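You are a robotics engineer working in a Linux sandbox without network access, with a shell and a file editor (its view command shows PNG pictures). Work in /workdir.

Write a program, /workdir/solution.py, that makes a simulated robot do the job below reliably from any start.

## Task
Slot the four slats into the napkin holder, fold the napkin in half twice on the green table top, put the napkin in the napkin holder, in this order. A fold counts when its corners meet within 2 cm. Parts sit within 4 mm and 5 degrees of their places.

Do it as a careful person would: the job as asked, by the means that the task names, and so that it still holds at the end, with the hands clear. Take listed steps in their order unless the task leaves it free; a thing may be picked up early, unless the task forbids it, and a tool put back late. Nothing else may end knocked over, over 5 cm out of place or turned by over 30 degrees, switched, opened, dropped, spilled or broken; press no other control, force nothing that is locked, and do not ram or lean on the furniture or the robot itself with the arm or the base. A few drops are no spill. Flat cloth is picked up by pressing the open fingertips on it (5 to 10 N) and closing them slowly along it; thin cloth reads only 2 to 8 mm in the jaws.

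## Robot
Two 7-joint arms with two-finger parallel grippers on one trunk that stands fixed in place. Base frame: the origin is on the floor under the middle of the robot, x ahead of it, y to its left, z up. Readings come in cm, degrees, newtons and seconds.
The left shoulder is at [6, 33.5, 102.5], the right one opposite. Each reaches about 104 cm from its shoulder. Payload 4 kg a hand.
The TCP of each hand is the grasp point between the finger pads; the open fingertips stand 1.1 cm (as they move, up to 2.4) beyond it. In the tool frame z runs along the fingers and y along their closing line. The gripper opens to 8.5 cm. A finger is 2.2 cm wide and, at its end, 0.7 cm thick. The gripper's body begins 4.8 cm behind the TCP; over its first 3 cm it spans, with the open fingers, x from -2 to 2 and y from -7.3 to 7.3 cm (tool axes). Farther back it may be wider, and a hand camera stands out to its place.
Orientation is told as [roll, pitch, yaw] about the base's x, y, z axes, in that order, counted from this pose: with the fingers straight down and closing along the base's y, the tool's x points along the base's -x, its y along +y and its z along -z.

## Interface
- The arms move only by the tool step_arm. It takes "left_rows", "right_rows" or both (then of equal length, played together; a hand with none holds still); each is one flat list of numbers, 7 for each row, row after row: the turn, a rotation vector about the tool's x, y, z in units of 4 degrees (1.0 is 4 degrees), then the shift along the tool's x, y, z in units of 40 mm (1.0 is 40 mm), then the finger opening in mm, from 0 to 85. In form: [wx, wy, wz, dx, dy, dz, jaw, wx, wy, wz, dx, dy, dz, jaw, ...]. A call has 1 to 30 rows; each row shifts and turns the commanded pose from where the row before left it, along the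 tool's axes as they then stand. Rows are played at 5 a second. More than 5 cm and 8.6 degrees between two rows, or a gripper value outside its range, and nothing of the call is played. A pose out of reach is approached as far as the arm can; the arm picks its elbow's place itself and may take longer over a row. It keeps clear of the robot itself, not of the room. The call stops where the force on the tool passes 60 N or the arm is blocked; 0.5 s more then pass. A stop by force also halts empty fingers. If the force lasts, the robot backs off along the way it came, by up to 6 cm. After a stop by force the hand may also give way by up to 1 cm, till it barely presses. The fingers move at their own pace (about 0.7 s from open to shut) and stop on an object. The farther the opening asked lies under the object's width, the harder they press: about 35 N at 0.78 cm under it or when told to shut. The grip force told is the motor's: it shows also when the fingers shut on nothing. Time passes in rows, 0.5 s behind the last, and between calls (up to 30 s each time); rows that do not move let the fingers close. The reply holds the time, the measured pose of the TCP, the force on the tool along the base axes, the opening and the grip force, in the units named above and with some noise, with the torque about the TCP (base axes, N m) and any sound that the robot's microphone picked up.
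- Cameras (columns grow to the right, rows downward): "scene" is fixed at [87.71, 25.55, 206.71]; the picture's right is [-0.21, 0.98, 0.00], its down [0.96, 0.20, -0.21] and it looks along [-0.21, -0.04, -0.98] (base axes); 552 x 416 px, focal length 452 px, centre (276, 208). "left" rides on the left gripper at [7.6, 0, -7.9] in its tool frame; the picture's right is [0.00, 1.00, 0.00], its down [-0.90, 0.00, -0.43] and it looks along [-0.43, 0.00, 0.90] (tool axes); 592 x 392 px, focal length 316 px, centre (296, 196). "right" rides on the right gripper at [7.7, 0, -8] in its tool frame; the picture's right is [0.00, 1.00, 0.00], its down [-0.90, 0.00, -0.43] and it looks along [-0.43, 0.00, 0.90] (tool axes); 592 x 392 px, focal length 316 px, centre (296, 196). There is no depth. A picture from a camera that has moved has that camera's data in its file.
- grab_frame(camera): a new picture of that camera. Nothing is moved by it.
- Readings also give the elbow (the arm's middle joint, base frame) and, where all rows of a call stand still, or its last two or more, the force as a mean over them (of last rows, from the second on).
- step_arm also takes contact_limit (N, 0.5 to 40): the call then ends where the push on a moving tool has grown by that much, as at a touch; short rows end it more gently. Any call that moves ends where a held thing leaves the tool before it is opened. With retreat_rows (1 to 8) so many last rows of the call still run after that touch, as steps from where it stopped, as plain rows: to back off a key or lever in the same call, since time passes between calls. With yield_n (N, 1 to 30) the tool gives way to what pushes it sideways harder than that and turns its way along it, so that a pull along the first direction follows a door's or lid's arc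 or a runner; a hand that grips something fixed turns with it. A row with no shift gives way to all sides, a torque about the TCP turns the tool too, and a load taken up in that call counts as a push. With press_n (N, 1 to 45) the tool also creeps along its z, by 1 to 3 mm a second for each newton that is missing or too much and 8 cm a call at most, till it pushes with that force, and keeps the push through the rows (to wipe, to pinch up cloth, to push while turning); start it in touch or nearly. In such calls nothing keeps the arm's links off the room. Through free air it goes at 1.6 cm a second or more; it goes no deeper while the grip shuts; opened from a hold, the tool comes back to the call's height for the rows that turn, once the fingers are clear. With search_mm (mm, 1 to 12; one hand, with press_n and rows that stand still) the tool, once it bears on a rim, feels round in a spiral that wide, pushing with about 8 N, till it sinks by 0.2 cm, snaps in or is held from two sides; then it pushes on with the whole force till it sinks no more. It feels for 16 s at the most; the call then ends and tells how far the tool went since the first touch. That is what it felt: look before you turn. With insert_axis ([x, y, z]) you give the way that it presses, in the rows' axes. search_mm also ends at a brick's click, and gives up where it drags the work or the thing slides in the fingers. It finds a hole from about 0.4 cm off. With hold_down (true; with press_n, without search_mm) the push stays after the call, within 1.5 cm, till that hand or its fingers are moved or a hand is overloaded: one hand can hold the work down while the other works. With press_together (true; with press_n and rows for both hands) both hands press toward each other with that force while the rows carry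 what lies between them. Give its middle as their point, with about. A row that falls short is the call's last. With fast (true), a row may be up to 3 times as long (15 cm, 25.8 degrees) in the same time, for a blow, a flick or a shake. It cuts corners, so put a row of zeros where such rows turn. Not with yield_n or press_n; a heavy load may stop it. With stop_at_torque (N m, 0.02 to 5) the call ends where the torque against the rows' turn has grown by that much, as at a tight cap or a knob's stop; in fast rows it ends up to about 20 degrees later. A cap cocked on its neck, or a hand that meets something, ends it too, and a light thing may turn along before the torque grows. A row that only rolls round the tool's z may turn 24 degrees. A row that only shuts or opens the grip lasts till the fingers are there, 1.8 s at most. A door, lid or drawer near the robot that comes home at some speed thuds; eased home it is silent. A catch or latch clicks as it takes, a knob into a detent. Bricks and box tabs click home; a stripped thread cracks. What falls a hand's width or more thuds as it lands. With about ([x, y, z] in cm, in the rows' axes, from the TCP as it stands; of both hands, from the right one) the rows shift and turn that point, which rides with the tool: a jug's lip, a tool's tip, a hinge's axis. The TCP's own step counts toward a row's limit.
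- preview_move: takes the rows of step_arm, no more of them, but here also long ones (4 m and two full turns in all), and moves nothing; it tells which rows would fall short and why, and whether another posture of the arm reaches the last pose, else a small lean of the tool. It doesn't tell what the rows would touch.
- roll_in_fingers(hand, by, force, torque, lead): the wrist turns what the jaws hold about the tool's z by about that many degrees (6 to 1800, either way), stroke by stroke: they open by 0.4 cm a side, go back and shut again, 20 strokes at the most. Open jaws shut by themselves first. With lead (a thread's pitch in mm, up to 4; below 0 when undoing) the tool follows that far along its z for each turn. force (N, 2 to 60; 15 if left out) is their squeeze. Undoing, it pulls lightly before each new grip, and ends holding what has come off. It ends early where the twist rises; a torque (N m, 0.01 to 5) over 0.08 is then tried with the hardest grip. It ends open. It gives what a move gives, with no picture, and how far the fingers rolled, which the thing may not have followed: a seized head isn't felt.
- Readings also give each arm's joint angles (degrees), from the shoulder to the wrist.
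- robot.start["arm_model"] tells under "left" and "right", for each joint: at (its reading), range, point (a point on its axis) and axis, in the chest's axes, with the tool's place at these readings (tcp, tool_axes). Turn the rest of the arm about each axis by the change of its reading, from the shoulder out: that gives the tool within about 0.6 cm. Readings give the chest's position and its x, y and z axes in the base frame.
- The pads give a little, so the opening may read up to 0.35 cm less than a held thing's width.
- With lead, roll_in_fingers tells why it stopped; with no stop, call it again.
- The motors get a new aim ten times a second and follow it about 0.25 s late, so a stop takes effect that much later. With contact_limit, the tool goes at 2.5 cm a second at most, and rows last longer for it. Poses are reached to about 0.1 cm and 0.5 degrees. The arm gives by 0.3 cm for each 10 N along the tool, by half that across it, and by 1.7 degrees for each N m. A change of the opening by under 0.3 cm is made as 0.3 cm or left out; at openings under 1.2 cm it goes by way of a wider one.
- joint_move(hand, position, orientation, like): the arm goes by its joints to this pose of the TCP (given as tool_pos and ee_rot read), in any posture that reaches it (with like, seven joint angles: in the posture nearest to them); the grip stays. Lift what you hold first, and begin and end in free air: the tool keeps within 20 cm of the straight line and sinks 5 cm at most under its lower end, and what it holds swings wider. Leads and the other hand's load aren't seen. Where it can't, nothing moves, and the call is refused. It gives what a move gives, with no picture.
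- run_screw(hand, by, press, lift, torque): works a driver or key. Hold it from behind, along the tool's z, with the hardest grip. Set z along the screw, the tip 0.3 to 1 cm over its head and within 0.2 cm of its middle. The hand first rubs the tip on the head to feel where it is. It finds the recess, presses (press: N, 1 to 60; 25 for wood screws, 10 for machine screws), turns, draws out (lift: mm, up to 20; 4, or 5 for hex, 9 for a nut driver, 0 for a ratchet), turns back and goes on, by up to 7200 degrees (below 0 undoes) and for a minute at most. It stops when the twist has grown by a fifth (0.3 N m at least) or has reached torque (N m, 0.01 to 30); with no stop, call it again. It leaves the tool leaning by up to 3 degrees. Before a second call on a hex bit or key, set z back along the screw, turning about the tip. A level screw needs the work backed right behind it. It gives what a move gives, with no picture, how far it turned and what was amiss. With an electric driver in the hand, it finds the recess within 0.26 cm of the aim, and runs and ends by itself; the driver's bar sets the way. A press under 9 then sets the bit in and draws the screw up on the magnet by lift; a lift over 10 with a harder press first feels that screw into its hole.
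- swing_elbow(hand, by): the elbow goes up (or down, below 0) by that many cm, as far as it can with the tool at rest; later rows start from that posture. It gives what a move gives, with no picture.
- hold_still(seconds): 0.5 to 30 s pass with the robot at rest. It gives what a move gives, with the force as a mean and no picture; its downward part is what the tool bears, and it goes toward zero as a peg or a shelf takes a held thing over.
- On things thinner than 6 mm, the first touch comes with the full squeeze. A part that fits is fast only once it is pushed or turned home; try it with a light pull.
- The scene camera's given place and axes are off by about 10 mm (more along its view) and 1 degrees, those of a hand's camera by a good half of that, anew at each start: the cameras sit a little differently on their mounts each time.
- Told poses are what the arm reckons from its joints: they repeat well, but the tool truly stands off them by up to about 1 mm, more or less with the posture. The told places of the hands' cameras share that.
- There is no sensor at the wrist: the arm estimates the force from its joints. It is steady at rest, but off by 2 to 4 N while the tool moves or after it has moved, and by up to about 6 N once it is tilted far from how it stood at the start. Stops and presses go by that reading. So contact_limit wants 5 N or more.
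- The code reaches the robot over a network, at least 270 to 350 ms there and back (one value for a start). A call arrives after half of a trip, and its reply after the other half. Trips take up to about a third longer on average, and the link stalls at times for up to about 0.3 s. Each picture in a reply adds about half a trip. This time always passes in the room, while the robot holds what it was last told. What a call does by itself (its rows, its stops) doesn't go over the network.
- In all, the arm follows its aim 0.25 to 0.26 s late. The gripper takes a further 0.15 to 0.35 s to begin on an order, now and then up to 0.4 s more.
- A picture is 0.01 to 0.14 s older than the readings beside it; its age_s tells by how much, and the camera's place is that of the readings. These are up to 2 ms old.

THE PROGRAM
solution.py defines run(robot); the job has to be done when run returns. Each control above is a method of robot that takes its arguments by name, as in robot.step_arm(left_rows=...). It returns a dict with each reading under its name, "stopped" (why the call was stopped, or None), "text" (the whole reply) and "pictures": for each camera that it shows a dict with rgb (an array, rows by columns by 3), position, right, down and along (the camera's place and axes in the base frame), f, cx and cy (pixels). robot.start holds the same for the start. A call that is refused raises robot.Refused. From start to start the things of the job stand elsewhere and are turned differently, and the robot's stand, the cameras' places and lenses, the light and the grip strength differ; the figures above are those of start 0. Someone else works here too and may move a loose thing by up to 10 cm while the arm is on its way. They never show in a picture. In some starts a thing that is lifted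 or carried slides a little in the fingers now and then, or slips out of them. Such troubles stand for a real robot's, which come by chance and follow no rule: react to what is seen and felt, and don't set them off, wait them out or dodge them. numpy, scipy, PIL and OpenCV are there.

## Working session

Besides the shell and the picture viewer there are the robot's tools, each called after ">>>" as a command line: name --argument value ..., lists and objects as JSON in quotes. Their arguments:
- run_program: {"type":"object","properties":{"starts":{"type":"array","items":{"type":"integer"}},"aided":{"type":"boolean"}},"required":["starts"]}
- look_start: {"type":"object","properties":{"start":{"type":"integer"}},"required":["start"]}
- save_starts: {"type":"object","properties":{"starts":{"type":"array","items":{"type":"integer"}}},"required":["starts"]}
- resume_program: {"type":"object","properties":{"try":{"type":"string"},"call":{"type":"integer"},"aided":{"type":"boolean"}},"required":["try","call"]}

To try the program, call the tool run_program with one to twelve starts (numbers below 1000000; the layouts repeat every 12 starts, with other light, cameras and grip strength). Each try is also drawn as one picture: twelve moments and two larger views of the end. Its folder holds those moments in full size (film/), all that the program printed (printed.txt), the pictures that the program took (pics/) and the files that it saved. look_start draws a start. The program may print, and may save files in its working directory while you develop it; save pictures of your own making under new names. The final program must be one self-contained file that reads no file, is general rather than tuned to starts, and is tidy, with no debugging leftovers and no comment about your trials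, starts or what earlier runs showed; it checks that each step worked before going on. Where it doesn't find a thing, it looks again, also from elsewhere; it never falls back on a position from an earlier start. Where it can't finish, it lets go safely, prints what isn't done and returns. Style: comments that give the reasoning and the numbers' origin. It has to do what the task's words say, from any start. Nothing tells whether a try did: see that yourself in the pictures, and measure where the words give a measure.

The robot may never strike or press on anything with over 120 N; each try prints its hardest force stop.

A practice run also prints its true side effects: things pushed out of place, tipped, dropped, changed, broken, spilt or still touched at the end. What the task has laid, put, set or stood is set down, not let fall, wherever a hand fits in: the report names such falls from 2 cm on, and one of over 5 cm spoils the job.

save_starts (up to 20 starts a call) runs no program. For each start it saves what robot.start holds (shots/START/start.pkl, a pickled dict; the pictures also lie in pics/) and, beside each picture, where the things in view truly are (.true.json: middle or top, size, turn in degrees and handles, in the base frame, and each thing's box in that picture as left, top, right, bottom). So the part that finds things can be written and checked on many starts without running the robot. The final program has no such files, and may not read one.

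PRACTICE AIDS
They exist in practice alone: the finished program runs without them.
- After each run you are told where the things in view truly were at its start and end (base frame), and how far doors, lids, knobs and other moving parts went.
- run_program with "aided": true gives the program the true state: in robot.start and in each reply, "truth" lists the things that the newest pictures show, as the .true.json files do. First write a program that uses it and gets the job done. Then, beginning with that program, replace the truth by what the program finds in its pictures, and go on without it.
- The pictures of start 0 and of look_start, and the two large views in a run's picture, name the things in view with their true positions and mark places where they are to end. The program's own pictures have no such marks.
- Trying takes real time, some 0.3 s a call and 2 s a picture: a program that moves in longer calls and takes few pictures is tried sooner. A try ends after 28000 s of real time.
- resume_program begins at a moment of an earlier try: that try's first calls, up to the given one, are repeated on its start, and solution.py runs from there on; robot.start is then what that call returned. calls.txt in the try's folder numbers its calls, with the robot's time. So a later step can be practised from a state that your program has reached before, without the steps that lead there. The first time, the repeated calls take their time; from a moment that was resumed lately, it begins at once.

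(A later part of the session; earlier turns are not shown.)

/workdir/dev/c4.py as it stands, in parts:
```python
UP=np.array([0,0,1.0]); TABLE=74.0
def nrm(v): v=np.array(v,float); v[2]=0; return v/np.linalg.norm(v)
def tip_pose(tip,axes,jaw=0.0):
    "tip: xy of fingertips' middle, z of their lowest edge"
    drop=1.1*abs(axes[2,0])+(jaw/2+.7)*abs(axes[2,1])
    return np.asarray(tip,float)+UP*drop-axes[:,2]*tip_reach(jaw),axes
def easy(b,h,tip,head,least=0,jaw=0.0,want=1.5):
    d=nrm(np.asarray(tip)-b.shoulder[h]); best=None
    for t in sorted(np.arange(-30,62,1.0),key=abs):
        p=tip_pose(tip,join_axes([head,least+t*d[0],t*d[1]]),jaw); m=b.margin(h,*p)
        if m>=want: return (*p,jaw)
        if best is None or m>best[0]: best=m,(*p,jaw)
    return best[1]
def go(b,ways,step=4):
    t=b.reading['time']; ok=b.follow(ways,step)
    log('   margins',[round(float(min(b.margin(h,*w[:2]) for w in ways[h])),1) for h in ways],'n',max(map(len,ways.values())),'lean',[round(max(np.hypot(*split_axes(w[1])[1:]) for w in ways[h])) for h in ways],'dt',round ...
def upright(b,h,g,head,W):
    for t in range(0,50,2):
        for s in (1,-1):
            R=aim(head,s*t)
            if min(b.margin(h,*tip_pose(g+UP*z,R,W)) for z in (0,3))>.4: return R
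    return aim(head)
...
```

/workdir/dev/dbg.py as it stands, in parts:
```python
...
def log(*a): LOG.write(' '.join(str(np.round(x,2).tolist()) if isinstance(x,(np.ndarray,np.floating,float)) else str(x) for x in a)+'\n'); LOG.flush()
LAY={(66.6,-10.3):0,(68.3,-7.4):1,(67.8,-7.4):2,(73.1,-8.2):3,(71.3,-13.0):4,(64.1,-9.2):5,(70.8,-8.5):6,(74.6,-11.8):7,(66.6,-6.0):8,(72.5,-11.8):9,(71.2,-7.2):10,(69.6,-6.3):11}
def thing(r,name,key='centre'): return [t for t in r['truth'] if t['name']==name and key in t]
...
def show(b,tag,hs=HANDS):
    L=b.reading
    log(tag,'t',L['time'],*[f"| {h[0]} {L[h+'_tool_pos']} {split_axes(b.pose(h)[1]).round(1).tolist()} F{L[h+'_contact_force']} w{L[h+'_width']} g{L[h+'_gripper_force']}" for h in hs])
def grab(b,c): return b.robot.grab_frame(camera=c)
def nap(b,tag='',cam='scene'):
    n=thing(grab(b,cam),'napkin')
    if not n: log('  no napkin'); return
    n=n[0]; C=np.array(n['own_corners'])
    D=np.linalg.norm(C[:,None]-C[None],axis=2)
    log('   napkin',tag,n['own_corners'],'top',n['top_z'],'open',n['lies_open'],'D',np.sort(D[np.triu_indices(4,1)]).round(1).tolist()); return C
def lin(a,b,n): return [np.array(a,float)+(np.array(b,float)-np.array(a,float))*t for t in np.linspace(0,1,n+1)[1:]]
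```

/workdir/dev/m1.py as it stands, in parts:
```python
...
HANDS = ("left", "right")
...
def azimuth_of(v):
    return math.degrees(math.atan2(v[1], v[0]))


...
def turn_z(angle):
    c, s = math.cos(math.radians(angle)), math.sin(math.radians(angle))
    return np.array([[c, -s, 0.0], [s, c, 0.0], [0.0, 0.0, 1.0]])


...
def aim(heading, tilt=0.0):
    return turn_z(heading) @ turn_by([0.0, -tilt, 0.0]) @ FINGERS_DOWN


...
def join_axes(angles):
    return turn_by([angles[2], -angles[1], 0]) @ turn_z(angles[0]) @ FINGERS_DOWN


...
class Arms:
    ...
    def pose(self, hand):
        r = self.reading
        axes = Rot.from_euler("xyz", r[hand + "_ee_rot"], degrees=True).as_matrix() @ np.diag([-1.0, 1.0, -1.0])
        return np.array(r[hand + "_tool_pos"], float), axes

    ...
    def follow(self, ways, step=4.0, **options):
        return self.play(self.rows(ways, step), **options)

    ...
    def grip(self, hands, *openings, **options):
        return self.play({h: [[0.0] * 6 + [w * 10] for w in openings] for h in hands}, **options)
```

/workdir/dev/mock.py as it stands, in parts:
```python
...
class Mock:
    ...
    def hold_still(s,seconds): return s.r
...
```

```bash
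cd /workdir && cat > dev/e13.py <<'E'
SG={'left':.5,'right':-.5}
X=np.array([1.,0,0]); Y=np.array([0,1.,0])
def spread(b,u,F,W):
    b.grip(HANDS,0,0,0,0,press_n=F); show(b,'press')
    pp={h:b.pose(h) for h in HANDS}
    b.follow({h:[(pp[h][0]-u*w/2,pp[h][1],w) for w in list(np.arange(1.3,W,.55))+[W,W]] for h in HANDS},press_n=F); show(b,'spread')
    away(b)
def away(b):
    pp={h:b.pose(h) for h in HANDS}
    b.follow({h:[(pp[h][0]+UP*2,pp[h][1]),(pp[h][0]+UP*3-pp[h][1][:,2]*9,pp[h][1],5)] for h in HANDS},2)
def sweep(b,pins,u,H,W,F,tilt=None,still=True):
    G={h:np.array([*(pins[h]-u*W/2)[:2],74.0]) for h in pins}
    R={h:upright(b,h,G[h],H[h],W) if not tilt or h not in tilt else aim(H[h],tilt[h]) for h in G}
    go(b,{h:[(*tip_pose(G[h]+UP*3,R[h],W),W)] for h in G},3)
    b.follow({h:[(*tip_pose(G[h]+UP*.3,R[h],W),W)] for h in G},1)
    b.grip(G,*[W]*5,press_n=F); show(b,'pressed',G); pp={h:b.pose(h) for h in G}
    ws=list(np.linspace(W,0,int(W/.55)+1)[1:])+[0,0]
    b.follow({h:[(pp[h][0]+u*(W-w)/2*still,pp[h][1],w) for w in ws] for h in G},press_n=F); show(b,'closed',G); pp={h:b.pose(h) for h in G}
    b.follow({h:[(pp[h][0]+UP*1.5,pp[h][1])] for h in G},.5)
    T={h:pp[h][0]+pp[h][1][:,2]*2.42 for h in G}
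    for h in G: T[h][2]=74.1
    return T
def let_go(b,out,tag,wipe=True):
    pp={h:b.pose(h) for h in HANDS}
    b.follow({h:[(pp[h][0]+out*w/2,pp[h][1],w) for w in (1.3,2.2,3.1,4,5,5)] for h in HANDS})
    nap(b,tag+'open','left'); grab(b,'right')
    pp={h:b.pose(h) for h in HANDS}
    b.follow({h:[(pp[h][0]+UP*.7,pp[h][1]),(pp[h][0]+UP*.7+out*4.5*wipe,pp[h][1])] for h in HANDS},1)
    away(b)
def run(robot):
    b=Arms(robot); mock='mock' in robot.start
    Hd=thing(robot.start,'napkin holder')[0]
    L=LAY[tuple(Hd['centre'][:2])]
    V,F,dep={0:(0,8,3.3),1:(1,8,3.3),2:(1,12,3.3),3:(1,8,3.6),4:(2,8,3.3),5:(2,12,3.3),6:(1,6,3.3),7:(0,12,3.6),8:(1,8,3.0),9:(2,8,3.6),10:(1,16,3.3),11:(0,8,3.0)}[L]
    log('variant',L,V,F,dep)
    C=np.array(thing(robot.start,'napkin')[0]['own_corners']); c=C.mean(0)
    def corner(sx,sy): return C[np.argmax((C-c)@[sx,sy,0])]
    A,B=corner(-1,1),corner(-1,-1); v=nrm(A-B); u=np.cross(v,UP); phi=azimuth_of(v)
    H={'left':phi-180,'right':phi}
    b.follow({'left':[([50,45,98],aim(-90,0))],'right':[([50,5,98],aim(90,10))]})
    E={'left':A-v*1.6,'right':B+v*1.6}
    go(b,{h:[easy(b,h,E[h]+u*2+UP*9,H[h],0,4.3)] for h in HANDS})
    if V==0: T=sweep(b,{h:E[h]+u*5.4 for h in E},u,H,4.3,8,still=False); hem=4.85
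    elif V==1: T=sweep(b,{h:E[h]+u*dep for h in E},u,H,dep+1.1,F); hem=3.25
    else: T=sweep(b,{h:E[h]+u*dep for h in E},u,H,dep-.3,F); hem=3.25
    nap(b,'f1swept','left'); grab(b,'right')
    Lh=32.3-hem; c=(T['left']+T['right'])/2; span=np.linalg.norm(T['left']-T['right'])-.2
    turn=-phi; u1=-Y; v1=X; mid=np.array([70.5,29,74.1])
    def ways(keys): return {h:[easy(b,h,k[:3]+turn_z(k[3])@v*span*SG[h],H[h]+k[3]) for k in keys] for h in HANDS}
    k0=[*(c+UP*1.5),0];k1=[*(c+u*3+UP*Lh*.6),0];k1b=[64,25,74.1+Lh+5,0];k1c=[*(mid-u1*1+UP*(Lh+5)),turn];k2=[*(mid-u1*1.5+UP*(Lh+1.5)),turn];k3=[*(mid+u1*(16.15+3)+UP*(Lh-17.65)),turn]
    go(b,ways(lin(k0,k1,9)+lin(k1,k1b,9)+lin(k1b,k1c,22)+lin(k1c,k2,3))); robot.hold_still(seconds=1); nap(b,'f1hang','left')
    go(b,ways(lin(k2,k3,22))); C=nap(b,'f1half','left'); grab(b,'right')
    if mock: C=np.array([mid+X*16,mid-X*16,mid-Y,mid-Y])
    low=C[np.argsort(C@u1)[:2]]; low=low[np.argsort(-(low@v1))]
    TT={'left':low[0]+u1*hem-v1*1.6,'right':low[1]+u1*hem+v1*1.6}; P={}
    for h in HANDS:
        p0=np.array(k3[:3])+v1*span*SG[h]; p2=TT[h].copy(); p2[2]=74.4; p1=p2-u1*.3+UP*1.6
        P[h]=[easy(b,h,p,H[h]+turn) for p in [p0+(p1-p0)*t+(UP-u1)*.707*4*t*(1-t) for t in np.linspace(0,1,15)[1:]]+lin(p1,p2,3)]
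    go(b,P); show(b,'down'); nap(b,'f1down','left'); grab(b,'right')
    if V==0: spread(b,u1,4,4.6)
    else: let_go(b,-u1,'f1')
    C=nap(b,'f1','left'); grab(b,'right')
    if mock: C=np.array([mid+X*16,mid-X*16]*2)
    # fold 2
    o=np.argsort(C[:,0]); N=C[o[:2]]; far=C[o[2:]].mean(0); u=nrm(far-N.mean(0)); v=np.cross(UP,u); phi=azimuth_of(v)
    A=u*(N@u).mean()+v*(N@v).min(); A[2]=74.1; extra=np.ptp(N@u)/2
    H={'left':phi,'right':phi-180}; E={'left':A-v*1.6,'right':A-v*13.8}
    go(b,{'left':[easy(b,'left',E['left']+[4,14,16],H['left'],0,5)],'right':[easy(b,'right',E['right']+[0,-8,16],H['right'],0,5)]})
    T=sweep(b,{h:E[h]+u*dep for h in E},u,H,dep+1.1+extra,F); nap(b,'f2swept','left'); grab(b,'right')
    c=(T['left']+T['right'])/2; span=np.linalg.norm(T['left']-T['right'])-.1; hem=3.25
    def ways(pts,turn=0): return {h:[easy(b,h,k[:3]+turn_z(k[3] if len(k)>3 else 0)@v*span*SG[h],H[h]+(k[3] if len(k)>3 else 0)) for k in pts] for h in HANDS}
    k1=c+UP*13+u*1
    go(b,ways(lin(c+UP*1.5,k1,12))); C=nap(b,'f2half','left'); grab(b,'right')
    if mock: C=np.array([far-u*6]*4)
    low=C[np.argsort(C@u)[2:]].mean(0); end=low-u*hem-v*7.7; end[2]=74.6; p1=end+UP*1.5
    go(b,ways([k1+u*((p1-k1)@u)*math.sin(a)*(.6+.4*math.sin(a))+v*((p1-k1)@v)*a/1.571+UP*((p1-k1)@UP)*(1-math.cos(a))**.8 for a in np.linspace(0,math.pi/2,15)[1:]]+lin(p1,end,2)))
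    show(b,'down'); nap(b,'f2down','left'); grab(b,'right')
    let_go(b,u,'f2'); C=nap(b,'f2','left'); grab(b,'right')
    if mock: C=np.array([low]*4)
    # transfer from the long free side
    u,v=-v,u; phi=azimuth_of(v)
    A=v*(C@v).min()+u*(C@u).mean(); A[2]=74.1; extra=np.ptp(C@u)/2
    if extra>2 or np.ptp(C@v)>4: return
    H={'left':phi,'right':phi-180}; E={'left':A-v*1.5,'right':A-v*13.5}
    go(b,{'left':[easy(b,'left',E['left']+[4,4,12],H['left'],0,5)],'right':[(*tip_pose(E['right']+[-3,-4,12],aim(H['right'],-28),5),5)]})
    T=sweep(b,{h:E[h]+u*dep for h in E},u,H,dep+1.1+extra,F,tilt={'right':-26}); nap(b,'f3swept','left'); grab(b,'right')
    c=(T['left']+T['right'])/2; span=np.linalg.norm(T['left']-T['right'])-.1
    turn=55+(Hd['yaw']-phi-55)%90; u3=turn_z(turn)@u; hc=np.array([*Hd['centre'][:2],75.1])
    def ways(keys): return {h:[easy(b,h,k[:3]+turn_z(k[3])@v*span*SG[h],H[h]+k[3],(26*max(0,1-k[3]/55) if h=='right' else 0)) for k in keys] for h in HANDS}
    k0=[*(c+UP*1.5),0];k1=[*(c+u*4+UP*13),0];k1b=[*(c+u*4+UP*19),0];k1c=[*(c+u*8+UP*19),turn];k2=[*(hc+u3*8.5+UP*18),turn];k3=[*(hc+u3*8.5+UP*13.5),turn];k4=[*(hc-u3*5+UP*2.2),turn];k5=[*(hc-u3*4.8+UP*.6),turn]
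    go(b,ways(lin(k0,k1,8)+lin(k1,k1b,2))); nap(b,'f3hang','left')
    go(b,ways(lin(k1b,k1c,20)+lin(k1c,k2,14)+lin(k2,k3,3))); nap(b,'f3over','left')
    go(b,ways(lin(k3,k4,14)+lin(k4,k5,3))); nap(b,'f3down','left')
    let_go(b,-u3,'f3',False); nap(b,'f3','left'); grab(b,'right')
E
cat dev/m1.py dev/dbg.py dev/c4.py dev/e13.py > solution.py && python3 dev/mock.py 0 1 2 4 7 9 && grep margins /tmp/mock/log.txt
```

```text
0 ok 42 calls 131 s ['[10.2, 7.5]', '[7.7, 7.6]', '[-1.6, 1.5]', '[-1.4, 1.5]', '[-0.7, 1.7]', '[12.5, 6.8]', '[8.2, 3.5]', '[9.1, 1.5]', '[1.5, 1.6]', '[2.0, -0.1]', '[0.9, -3.7]', '[1.5, 1.6]', '[1.5, -0.2]', '[1.5, 1.6]']
1 ok 43 calls 135 s ['[12.5, 1.9]', '[10.2, 1.2]', '[-1.6, 1.5]', '[-1.4, 1.5]', '[-0.9, 1.5]', '[12.5, 6.8]', '[8.2, 3.5]', '[9.1, 1.5]', '[1.5, 1.6]', '[2.0, -0.1]', '[0.9, -3.7]', '[1.5, 1.6]', '[1.5, -0.2]', '[1.5, 1.9]']
2 ok 43 calls 136 s ['[12.5, 2.0]', '[11.0, 1.9]', '[-1.6, 1.5]', '[-1.4, 1.5]', '[-0.9, 1.5]', '[12.5, 6.8]', '[8.2, 3.5]', '[9.1, 1.5]', '[1.5, 1.6]', '[2.0, -0.1]', '[0.9, -3.8]', '[1.5, 1.6]', '[1.5, -0.7]', '[1.6, 1.7]']
4 ok 43 calls 135 s ['[12.3, 2.2]', '[9.6, 3.2]', '[-1.6, 1.5]', '[-1.4, 1.5]', '[-0.9, 1.5]', '[12.5, 6.8]', '[8.2, 3.5]', '[9.1, 1.6]', '[1.6, 1.6]', '[2.0, -0.1]', '[0.9, -3.7]', '[1.5, 1.5]', '[1.5, -0.2]', '[1.6, 1.5]']
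7 ok 42 calls 132 s ['[10.2, 6.6]', '[7.8, 6.8]', '[-1.6, 1.5]', '[-1.4, 1.5]', '[-0.7, 1.7]', '[12.5, 6.8]', '[8.3, 3.4]', '[9.2, 1.6]', '[1.6, 1.6]', '[2.0, -0.1]', '[0.9, -3.6]', '[1.5, 1.5]', '[1.5, -0.7]', '[1.6, 1.5]']
9 ok 42 calls 132 s ['[11.2, 5.3]', '[8.4, 6.3]', '[-1.6, 1.5]', '[-1.4, 1.5]', '[-0.9, 1.5]', '[12.5, 6.8]', '[8.3, 3.4]', '[9.2, 1.6]', '[1.6, 1.6]', '[2.0, -0.1]', '[0.9, -3.6]', '[1.5, 1.5]', '[1.5, -0.3]', '[1.6, 1.5]']
   margins [11.2, 5.3] n 1 lean [0, 0] dt 1.7
   margins [8.4, 6.3] n 1 lean [0, 0] dt 1.3
   margins [-1.6, 1.5] n 43 lean [52, 33] dt 11.6
   margins [-1.4, 1.5] n 22 lean [39, 29] dt 6.5
   margins [-0.9, 1.5] n 17 lean [34, 11] dt 5.1
   margins [12.5, 6.8] n 1 lean [0, 0] dt 8.8
   margins [8.3, 3.4] n 1 lean [0, 0] dt 2.3
   margins [9.2, 1.6] n 12 lean [0, 5] dt 3.3
   margins [1.6, 1.6] n 16 lean [0, 26] dt 4.1
   margins [2.0, -0.1] n 1 lean [13, 28] dt 9.0
   margins [0.9, -3.6] n 1 lean [2, 26] dt 1.7
   margins [1.5, 1.5] n 10 lean [11, 31] dt 2.9
   margins [1.5, -0.3] n 37 lean [24, 45] dt 20.1
   margins [1.6, 1.5] n 17 lean [20, 14] dt 4.3
```

```bash
cd /workdir && python3 - <<'E'
s=open('dev/e13.py').read()
s=s.replace("""H={'left':phi-180,'right':phi}
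    b.follow({'left':[([50,45,98],aim(-90,0))]""","""H={'left':phi,'right':phi}
    b.follow({'left':[([50,45,98],aim(90,0))]""")
s=s.replace("k1=c+UP*13+u*1\n","k1=c+UP*13+u*(52-c[0])\n").replace("C=np.array([far-u*6]*4)","C=np.array([far-u*14+v*0]*4)")
s=s.replace("H={'left':phi,'right':phi-180}; E={'left':A-v*1.5,'right':A-v*13.5}","H={'left':phi,'right':phi}; E={'left':A-v*1.5,'right':A-v*13.5}")
s=s.replace("aim(H['right'],-28)","aim(H['right'],30)").replace("tilt={'right':-26}","tilt={'right':26}")
s=s.replace("""{h:[easy(b,h,k[:3]+turn_z(k[3])@v*span*SG[h],H[h]+k[3],(26*max(0,1-k[3]/55) if h=='right' else 0)) for k in keys] for h in HANDS}""",
"""{h:[easy(b,h,k[:3]+turn_z(k[3])@v*span*SG[h],H[h]+k[3],turn_z(k[3])@v*(26-6*min(1,k[3]/55))*(h=='right')) for k in keys] for h in HANDS}""")
open('dev/e13.py','w').write(s)
s=open('dev/c4.py').read()
s=s.replace("""    for t in sorted(np.arange(-30,62,1.0),key=abs):
        p=tip_pose(tip,join_axes([head,least+t*d[0],t*d[1]]),jaw)""","""    if np.ndim(least)==0: least=[least,0]
    for t in sorted(np.arange(-30,62,1.0),key=abs):
        p=tip_pose(tip,join_axes([head,least[0]+t*d[0],least[1]+t*d[1]]),jaw)""")
open('dev/c4.py','w').write(s)
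E
cat dev/m1.py dev/dbg.py dev/c4.py dev/e13.py > solution.py && python3 dev/mock.py 0 1 2 4 7 9 | cut -c1-40 && grep margins /tmp/mock/log.txt
```

```text
0 ok 38 calls 103 s ['[10.2, 7.5]', '[7.
1 ok 38 calls 103 s ['[12.5, 1.9]', '[10
2 ok 38 calls 103 s ['[12.5, 2.0]', '[11
4 ok 38 calls 105 s ['[12.3, 2.2]', '[9.
7 ok 38 calls 103 s ['[10.2, 6.6]', '[7.
9 ok 38 calls 103 s ['[11.2, 5.3]', '[8.
   margins [11.2, 5.3] n 1 lean [0, 0] dt 1.7
   margins [8.4, 6.3] n 1 lean [0, 0] dt 1.3
   margins [1.5, 1.5] n 43 lean [30, 33] dt 10.4
   margins [1.5, 1.5] n 22 lean [26, 29] dt 5.3
   margins [1.6, 1.5] n 17 lean [21, 11] dt 4.3
   margins [12.5, 6.8] n 1 lean [0, 0] dt 3.5
   margins [8.3, 3.4] n 1 lean [0, 0] dt 2.3
   margins [9.0, 2.0] n 12 lean [0, 0] dt 3.3
   margins [9.5, 1.5] n 16 lean [0, 15] dt 4.1
   margins [2.4, 4.8] n 1 lean [0, 30] dt 3.7
   margins [7.7, 0.9] n 1 lean [0, 26] dt 1.7
   margins [3.1, 3.1] n 10 lean [0, 26] dt 2.9
   margins [1.7, 1.5] n 37 lean [24, 28] dt 9.2
   margins [1.6, 1.6] n 17 lean [20, 25] dt 4.3
```

>>> run_program --starts '[0,1,2,3,4,5,6,7,8,9,10,11]' --aided true

```text
start 0: the program ran to its end; ended at 131 s after 67 calls; force stops 0; side effects: none; picture: runs/013_start0/film.png
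truly, at the start (base frame, cm): napkin holder middle [66.6, -10.3, 76.1], turned -163.0 degrees; side slat middle [60.1, 56.7, 76.6], turned -126.0 degrees; side slat middle [62.8, 54.7, 76.6], turned -126.0 degrees; side slat middle [65.6, 52.7, 76.6], turned -126.0 degrees; side slat middle [68.3, 50.7, 76.6], turned -126.0 degrees; napkin middle [67.0, 25.1, 74.0], its own corners [[51.0, 42.4, 74.1], [50.0, 10.1, 74.1], [82.2, 8.5, 74.1], [83.2, 40.8, 74.1]], 100% lying open; green table top top [79.8, 25.0, 74.0], turned -90.0 degrees; napkin holder top [66.6, -10.3, 75.0], turned -163.0 degrees; slotted block middle [64.2, 53.7, 74.9], turned -126.0 degrees
truly, at the end (base frame, cm): napkin holder middle [66.6, -10.3, 76.1], turned -163.0 degrees; side slat middle [60.1, 56.7, 76.6], turned -126.0 degrees; side slat middle [62.8, 54.7, 76.6], turned -126.0 degrees; side slat middle [65.6, 52.7, 76.6], turned -126.0 degrees; side slat middle [68.3, 50.7, 76.6], turned -126.0 degrees; napkin middle [64.4, -9.9, 76.3], its own corners [[56.7, -6.1, 75.1], [57.0, -6.2, 76.9], [56.9, -6.7, 75.5], [71.4, -18.1, 76.4]], 24% lying open; green table top top [79.8, 25.0, 74.0], turned -90.0 degrees; napkin holder top [66.6, -10.3, 75.0], turned -163.0 degrees; green cased muffin middle [64.3, -61.5, 77.1], turned -160.0 degrees

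start 1: the program ran to its end; ended at 84 s after 47 calls; force stops 0; side effects: none; picture: runs/013_start1/film.png
truly, at the start (base frame, cm): napkin holder middle [68.3, -7.4, 76.1], turned 18.0 degrees; side slat middle [57.0, 60.3, 76.6], turned -104.0 degrees; side slat middle [60.3, 59.5, 76.6], turned -104.0 degrees; side slat middle [63.6, 58.7, 76.6], turned -104.0 degrees; side slat middle [66.9, 57.9, 76.6], turned -104.0 degrees; napkin middle [74.6, 28.8, 74.0], its own corners [[58.4, 45.9, 74.1], [57.7, 13.6, 74.1], [90.0, 12.3, 74.1], [90.6, 44.6, 74.1]], 100% lying open; green table top top [79.8, 30.0, 74.0], turned -90.0 degrees; napkin holder top [68.3, -7.4, 75.0], turned 18.0 degrees; slotted block middle [62.0, 59.1, 74.9], turned -104.0 degrees
truly, at the end (base frame, cm): napkin holder middle [68.3, -7.4, 76.1], turned 18.0 degrees; side slat middle [57.0, 60.3, 76.6], turned -104.0 degrees; side slat middle [60.3, 59.5, 76.6], turned -104.0 degrees; side slat middle [63.6, 58.7, 76.6], turned -104.0 degrees; side slat middle [66.9, 57.9, 76.6], turned -104.0 degrees; napkin middle [67.2, 22.6, 74.6], its own corners [[73.6, 31.5, 75.1], [72.3, 28.8, 76.4], [61.9, 19.3, 75.9], [74.6, 29.8, 74.1]], 27% lying open; green table top top [79.8, 30.0, 74.0], turned -90.0 degrees; napkin holder top [68.3, -7.4, 75.0], turned 18.0 degrees; slotted block middle [62.0, 59.1, 74.9], turned -104.0 degrees

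start 2: the program ran to its end; ended at 87 s after 47 calls; force stops 0; side effects: none; picture: runs/013_start2/film.png
truly, at the start (base frame, cm): napkin holder middle [67.8, -7.4, 76.1], turned 89.0 degrees; side slat middle [63.6, 58.1, 76.6], turned -122.0 degrees; side slat middle [66.5, 56.3, 76.6], turned -122.0 degrees; side slat middle [69.4, 54.5, 76.6], turned -122.0 degrees; side slat middle [72.3, 52.7, 76.6], turned -122.0 degrees; napkin middle [76.3, 25.7, 74.0], its own corners [[60.6, 43.4, 74.1], [58.9, 11.1, 74.1], [91.1, 8.8, 74.1], [92.9, 41.1, 74.1]], 100% lying open; green table top top [79.8, 25.0, 74.0], turned -90.0 degrees; napkin holder top [67.8, -7.4, 75.0], turned 89.0 degrees; slotted block middle [68.0, 55.4, 74.9], turned -122.0 degrees
truly, at the end (base frame, cm): napkin holder middle [67.8, -7.4, 76.1], turned 89.0 degrees; side slat middle [63.6, 58.1, 76.6], turned -122.0 degrees; side slat middle [66.5, 56.3, 76.6], turned -122.0 degrees; side slat middle [69.4, 54.5, 76.6], turned -122.0 degrees; side slat middle [72.3, 52.7, 76.6], turned -122.0 degrees; napkin middle [67.1, 25.2, 74.6], its own corners [[75.3, 28.0, 74.1], [74.6, 30.1, 76.2], [74.8, 33.0, 76.5], [75.0, 29.5, 74.1]], 26% lying open; green table top top [79.8, 25.0, 74.0], turned -90.0 degrees; napkin holder top [67.8, -7.4, 75.0], turned 89.0 degrees; slotted block middle [68.0, 55.4, 74.9], turned -122.0 degrees

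start 3: the program ran to its end; ended at 124 s after 69 calls; force stops 0; side effects: none; picture: runs/013_start3/film.png
truly, at the start (base frame, cm): napkin holder middle [73.1, -8.2, 76.1], turned 153.0 degrees; side slat middle [64.3, 61.3, 76.6], turned -123.0 degrees; side slat middle [67.1, 59.5, 76.6], turned -123.0 degrees; side slat middle [70.0, 57.6, 76.6], turned -123.0 degrees; side slat middle [72.9, 55.8, 76.6], turned -123.0 degrees; napkin middle [70.3, 25.0, 74.0], its own corners [[53.8, 41.9, 74.1], [53.6, 9.5, 74.1], [85.9, 8.7, 74.1], [86.1, 41.0, 74.1]], 100% lying open; green table top top [79.8, 25.0, 74.0], turned -90.0 degrees; napkin holder top [73.1, -8.2, 75.0], turned 153.0 degrees
truly, at the end (base frame, cm): napkin holder middle [73.1, -8.2, 76.1], turned 153.0 degrees; side slat middle [64.3, 61.3, 76.6], turned -123.0 degrees; side slat middle [67.1, 59.5, 76.6], turned -123.0 degrees; side slat middle [70.0, 57.6, 76.6], turned -123.0 degrees; side slat middle [72.9, 55.8, 76.6], turned -123.0 degrees; napkin middle [66.8, 24.4, 74.6], its own corners [[74.3, 29.3, 74.1], [75.3, 29.3, 74.4], [75.0, 31.9, 75.4], [74.6, 31.4, 74.1]], 28% lying open; green table top top [79.8, 25.0, 74.0], turned -90.0 degrees; napkin holder top [73.1, -8.2, 75.0], turned 153.0 degrees

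start 4: the program ran to its end; ended at 126 s after 69 calls; force stops 0; side effects: none; picture: runs/013_start4/film.png
truly, at the start (base frame, cm): napkin holder middle [71.3, -13.0, 76.1], turned -146.0 degrees; side slat middle [58.3, 53.5, 76.6], turned -100.0 degrees; side slat middle [61.7, 52.9, 76.6], turned -100.0 degrees; side slat middle [65.0, 52.3, 76.6], turned -100.0 degrees; side slat middle [68.4, 51.7, 76.6], turned -100.0 degrees; napkin middle [74.4, 24.7, 74.0], its own corners [[56.8, 40.4, 74.1], [58.9, 8.2, 74.1], [91.1, 9.6, 74.1], [89.1, 41.8, 74.1]], 100% lying open; green table top top [79.8, 25.0, 74.0], turned -90.0 degrees; napkin holder top [71.3, -13.0, 75.0], turned -146.0 degrees; slotted block middle [63.3, 52.6, 74.9], turned -100.0 degrees
truly, at the end (base frame, cm): napkin holder middle [71.3, -13.0, 76.1], turned -146.0 degrees; side slat middle [58.3, 53.5, 76.6], turned -100.0 degrees; side slat middle [61.7, 52.9, 76.6], turned -100.0 degrees; side slat middle [65.0, 52.3, 76.6], turned -100.0 degrees; side slat middle [68.4, 51.7, 76.6], turned -100.0 degrees; napkin middle [71.8, -0.1, 76.1], its own corners [[76.9, 10.9, 74.1], [86.0, 0.1, 75.5], [63.8, -13.4, 75.9], [78.3, 5.2, 76.8]], 35% lying open; green table top top [79.8, 25.0, 74.0], turned -90.0 degrees; napkin holder top [71.3, -13.0, 75.0], turned -146.0 degrees

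start 5: the program ran to its end; ended at 127 s after 69 calls; force stops 0; side effects: none; picture: runs/013_start5/film.png
truly, at the start (base frame, cm): napkin holder middle [64.1, -9.2, 76.1], turned 2.0 degrees; side slat middle [57.2, 52.8, 76.6], turned -73.0 degrees; side slat middle [60.4, 53.8, 76.6], turned -73.0 degrees; side slat middle [63.7, 54.8, 76.6], turned -73.0 degrees; side slat middle [66.9, 55.8, 76.6], turned -73.0 degrees; napkin middle [70.3, 24.9, 74.0], its own corners [[53.8, 41.9, 74.1], [53.6, 9.5, 74.1], [85.9, 8.6, 74.1], [86.2, 41.0, 74.1]], 100% lying open; green table top top [79.8, 25.0, 74.0], turned -90.0 degrees; napkin holder top [64.1, -9.2, 75.0], turned 2.0 degrees; slotted block middle [62.1, 54.3, 74.9], turned -73.0 degrees
truly, at the end (base frame, cm): napkin holder middle [64.1, -9.2, 76.1], turned 2.0 degrees; side slat middle [57.2, 52.8, 76.6], turned -73.0 degrees; side slat middle [60.4, 53.8, 76.6], turned -73.0 degrees; side slat middle [63.7, 54.8, 76.6], turned -73.0 degrees; side slat middle [66.9, 55.8, 76.6], turned -73.0 degrees; napkin middle [64.9, -8.2, 76.0], its own corners [[57.3, -1.9, 75.1], [57.5, -0.3, 76.9], [58.3, -1.2, 77.5], [70.9, -15.4, 75.1]], 27% lying open; green table top top [79.8, 25.0, 74.0], turned -90.0 degrees; napkin holder top [64.1, -9.2, 75.0], turned 2.0 degrees

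start 6: the program ran to its end; ended at 83 s after 47 calls; force stops 0; side effects: none; picture: runs/013_start6/film.png
truly, at the start (base frame, cm): napkin holder middle [70.8, -8.5, 76.1], turned 118.0 degrees; side slat middle [59.0, 52.8, 76.6], turned -70.0 degrees; side slat middle [62.2, 54.0, 76.6], turned -70.0 degrees; side slat middle [65.4, 55.1, 76.6], turned -70.0 degrees; side slat middle [68.6, 56.3, 76.6], turned -70.0 degrees; napkin middle [70.3, 24.9, 74.0], its own corners [[53.8, 41.9, 74.1], [53.6, 9.5, 74.1], [85.9, 8.6, 74.1], [86.2, 41.0, 74.1]], 100% lying open; green table top top [79.8, 25.0, 74.0], turned -90.0 degrees; napkin holder top [70.8, -8.5, 75.0], turned 118.0 degrees; slotted block middle [63.8, 54.5, 74.9], turned -70.0 degrees
truly, at the end (base frame, cm): napkin holder middle [70.8, -8.5, 76.1], turned 118.0 degrees; side slat middle [59.0, 52.8, 76.6], turned -70.0 degrees; side slat middle [62.2, 54.0, 76.6], turned -70.0 degrees; side slat middle [65.4, 55.1, 76.6], turned -70.0 degrees; side slat middle [68.6, 56.3, 76.6], turned -70.0 degrees; napkin middle [65.8, 22.9, 74.5], its own corners [[73.7, 32.2, 74.6], [72.5, 29.8, 76.8], [58.8, 19.0, 74.8], [73.7, 30.9, 74.1]], 27% lying open; green table top top [79.8, 25.0, 74.0], turned -90.0 degrees; napkin holder top [70.8, -8.5, 75.0], turned 118.0 degrees; slotted block middle [63.8, 54.5, 74.9], turned -70.0 degrees

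start 7: the program ran to its end; ended at 127 s after 67 calls; force stops 0; side effects: none; picture: runs/013_start7/film.png
truly, at the start (base frame, cm): napkin holder middle [74.6, -11.8, 76.1], turned 75.0 degrees; side slat middle [63.4, 54.5, 76.6], turned -97.0 degrees; side slat middle [66.8, 54.1, 76.6], turned -97.0 degrees; side slat middle [70.2, 53.7, 76.6], turned -97.0 degrees; side slat middle [73.6, 53.3, 76.6], turned -97.0 degrees; napkin middle [67.2, 26.1, 74.0], its own corners [[51.0, 43.2, 74.1], [50.3, 11.0, 74.1], [82.6, 9.6, 74.1], [83.3, 42.0, 74.1]], 100% lying open; green table top top [79.8, 25.0, 74.0], turned -90.0 degrees; napkin holder top [74.6, -11.8, 75.0], turned 75.0 degrees; slotted block middle [68.5, 53.9, 74.9], turned -97.0 degrees
truly, at the end (base frame, cm): napkin holder middle [74.6, -11.8, 76.1], turned 75.0 degrees; side slat middle [63.4, 54.5, 76.6], turned -97.0 degrees; side slat middle [66.8, 54.1, 76.6], turned -97.0 degrees; side slat middle [70.2, 53.7, 76.6], turned -97.0 degrees; side slat middle [73.6, 53.3, 76.6], turned -97.0 degrees; napkin middle [76.1, -10.6, 76.0], its own corners [[74.3, 0.2, 75.3], [83.0, 3.1, 74.8], [68.8, -3.5, 76.0], [78.5, -19.0, 76.7]], 33% lying open; green table top top [79.8, 25.0, 74.0], turned -90.0 degrees; napkin holder top [74.6, -11.8, 75.0], turned 75.0 degrees; green cased muffin middle [64.3, -61.5, 77.1], turned -160.0 degrees; blue cased muffin middle [72.3, -61.5, 77.1], turned -176.0 degrees

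start 8: the program ran to its end; ended at 83 s after 47 calls; force stops 0; side effects: none; picture: runs/013_start8/film.png
truly, at the start (base frame, cm): napkin holder middle [66.6, -6.0, 76.1], turned -89.0 degrees; side slat middle [64.2, 56.6, 76.6], turned -113.0 degrees; side slat middle [67.4, 55.3, 76.6], turned -113.0 degrees; side slat middle [70.5, 54.0, 76.6], turned -113.0 degrees; side slat middle [73.6, 52.7, 76.6], turned -113.0 degrees; napkin middle [74.4, 24.7, 74.0], its own corners [[57.2, 40.8, 74.1], [58.5, 8.6, 74.1], [90.8, 9.2, 74.1], [89.5, 41.5, 74.1]], 100% lying open; green table top top [79.8, 25.0, 74.0], turned -90.0 degrees; napkin holder top [66.6, -6.0, 75.0], turned -89.0 degrees; slotted block middle [68.9, 54.7, 74.9], turned -113.0 degrees
truly, at the end (base frame, cm): napkin holder middle [66.6, -6.0, 76.1], turned -89.0 degrees; side slat middle [64.2, 56.6, 76.6], turned -113.0 degrees; side slat middle [67.4, 55.3, 76.6], turned -113.0 degrees; side slat middle [70.5, 54.0, 76.6], turned -113.0 degrees; side slat middle [73.6, 52.7, 76.6], turned -113.0 degrees; napkin middle [66.7, 23.1, 74.5], its own corners [[73.8, 32.0, 74.1], [72.2, 30.5, 76.2], [63.0, 25.3, 75.1], [73.9, 30.1, 74.1]], 26% lying open; green table top top [79.8, 25.0, 74.0], turned -90.0 degrees; napkin holder top [66.6, -6.0, 75.0], turned -89.0 degrees; slotted block middle [68.9, 54.7, 74.9], turned -113.0 degrees

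start 9: the program ran to its end; ended at 123 s after 69 calls; force stops 0; side effects: none; picture: runs/013_start9/film.png
truly, at the start (base frame, cm): napkin holder middle [72.5, -11.8, 76.1], turned -162.0 degrees; side slat middle [57.8, 57.2, 76.6], turned -74.0 degrees; side slat middle [61.1, 58.1, 76.6], turned -74.0 degrees; side slat middle [64.4, 59.1, 76.6], turned -74.0 degrees; side slat middle [67.6, 60.0, 76.6], turned -74.0 degrees; napkin middle [70.3, 25.0, 74.0], its own corners [[53.8, 41.9, 74.1], [53.6, 9.5, 74.1], [85.9, 8.7, 74.1], [86.1, 41.0, 74.1]], 100% lying open; green table top top [79.8, 25.0, 74.0], turned -90.0 degrees; napkin holder top [72.5, -11.8, 75.0], turned -162.0 degrees; slotted block middle [62.7, 58.6, 74.9], turned -74.0 degrees
truly, at the end (base frame, cm): napkin holder middle [72.5, -11.8, 76.1], turned -162.0 degrees; side slat middle [57.8, 57.2, 76.6], turned -74.0 degrees; side slat middle [61.1, 58.1, 76.6], turned -74.0 degrees; side slat middle [64.4, 59.1, 76.6], turned -74.0 degrees; side slat middle [67.6, 60.0, 76.6], turned -74.0 degrees; napkin middle [73.9, 2.0, 76.0], its own corners [[83.1, 12.8, 74.1], [81.0, 12.3, 74.2], [63.6, -7.1, 77.1], [81.7, 8.8, 75.4]], 22% lying open; green table top top [79.8, 25.0, 74.0], turned -90.0 degrees; napkin holder top [72.5, -11.8, 75.0], turned -162.0 degrees; green cased muffin middle [64.3, -61.5, 77.1], turned -160.0 degrees; green cased muffin middle [56.3, -61.5, 77.1], turned 12.0 degrees

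start 10: the program ran to its end; ended at 126 s after 69 calls; force stops 0; side effects: none; picture: runs/013_start10/film.png
truly, at the start (base frame, cm): napkin holder middle [71.2, -7.2, 76.1], turned 72.0 degrees; side slat middle [60.5, 61.6, 76.6], turned -117.0 degrees; side slat middle [63.5, 60.0, 76.6], turned -117.0 degrees; side slat middle [66.6, 58.4, 76.6], turned -117.0 degrees; side slat middle [69.6, 56.9, 76.6], turned -117.0 degrees; napkin middle [73.5, 23.0, 74.0], its own corners [[57.3, 40.1, 74.1], [56.6, 7.9, 74.1], [88.9, 6.5, 74.1], [89.6, 38.9, 74.1]], 100% lying open; green table top top [79.8, 25.0, 74.0], turned -90.0 degrees; napkin holder top [71.2, -7.2, 75.0], turned 72.0 degrees; slotted block middle [65.1, 59.2, 74.9], turned -117.0 degrees
truly, at the end (base frame, cm): napkin holder middle [71.2, -7.2, 76.1], turned 72.0 degrees; side slat middle [60.5, 61.6, 76.6], turned -117.0 degrees; side slat middle [63.5, 60.0, 76.6], turned -117.0 degrees; side slat middle [66.6, 58.4, 76.6], turned -117.0 degrees; side slat middle [69.6, 56.9, 76.6], turned -117.0 degrees; napkin middle [72.6, -5.7, 76.3], its own corners [[67.5, 1.0, 75.1], [65.8, 3.0, 75.4], [66.9, 2.5, 77.5], [77.0, -15.4, 75.1]], 26% lying open; green table top top [79.8, 25.0, 74.0], turned -90.0 degrees; napkin holder top [71.2, -7.2, 75.0], turned 72.0 degrees

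start 11: the program ran to its end; ended at 83 s after 45 calls; force stops 0; side effects: none; picture: runs/013_start11/film.png
truly, at the start (base frame, cm): napkin holder middle [69.6, -6.3, 76.1], turned -95.0 degrees; side slat middle [59.1, 57.8, 76.6], turned -88.0 degrees; side slat middle [62.4, 58.0, 76.6], turned -88.0 degrees; side slat middle [65.8, 58.1, 76.6], turned -88.0 degrees; side slat middle [69.2, 58.2, 76.6], turned -88.0 degrees; napkin middle [70.3, 25.0, 74.0], its own corners [[53.8, 41.9, 74.1], [53.6, 9.5, 74.1], [85.9, 8.7, 74.1], [86.1, 41.0, 74.1]], 100% lying open; green table top top [79.8, 25.0, 74.0], turned -90.0 degrees; napkin holder top [69.6, -6.3, 75.0], turned -95.0 degrees; slotted block middle [64.1, 58.0, 74.9], turned -88.0 degrees
truly, at the end (base frame, cm): napkin holder middle [69.6, -6.3, 76.1], turned -95.0 degrees; side slat middle [59.1, 57.8, 76.6], turned -88.0 degrees; side slat middle [62.4, 58.0, 76.6], turned -88.0 degrees; side slat middle [65.8, 58.1, 76.6], turned -88.0 degrees; side slat middle [69.2, 58.2, 76.6], turned -88.0 degrees; napkin middle [67.5, 22.4, 74.6], its own corners [[74.4, 31.1, 74.1], [73.5, 30.3, 75.4], [61.7, 19.0, 76.2], [73.9, 31.2, 74.1]], 26% lying open; green table top top [79.8, 25.0, 74.0], turned -90.0 degrees; napkin holder top [69.6, -6.3, 75.0], turned -95.0 degrees; slotted block middle [64.1, 58.0, 74.9], turned -88.0 degrees
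```

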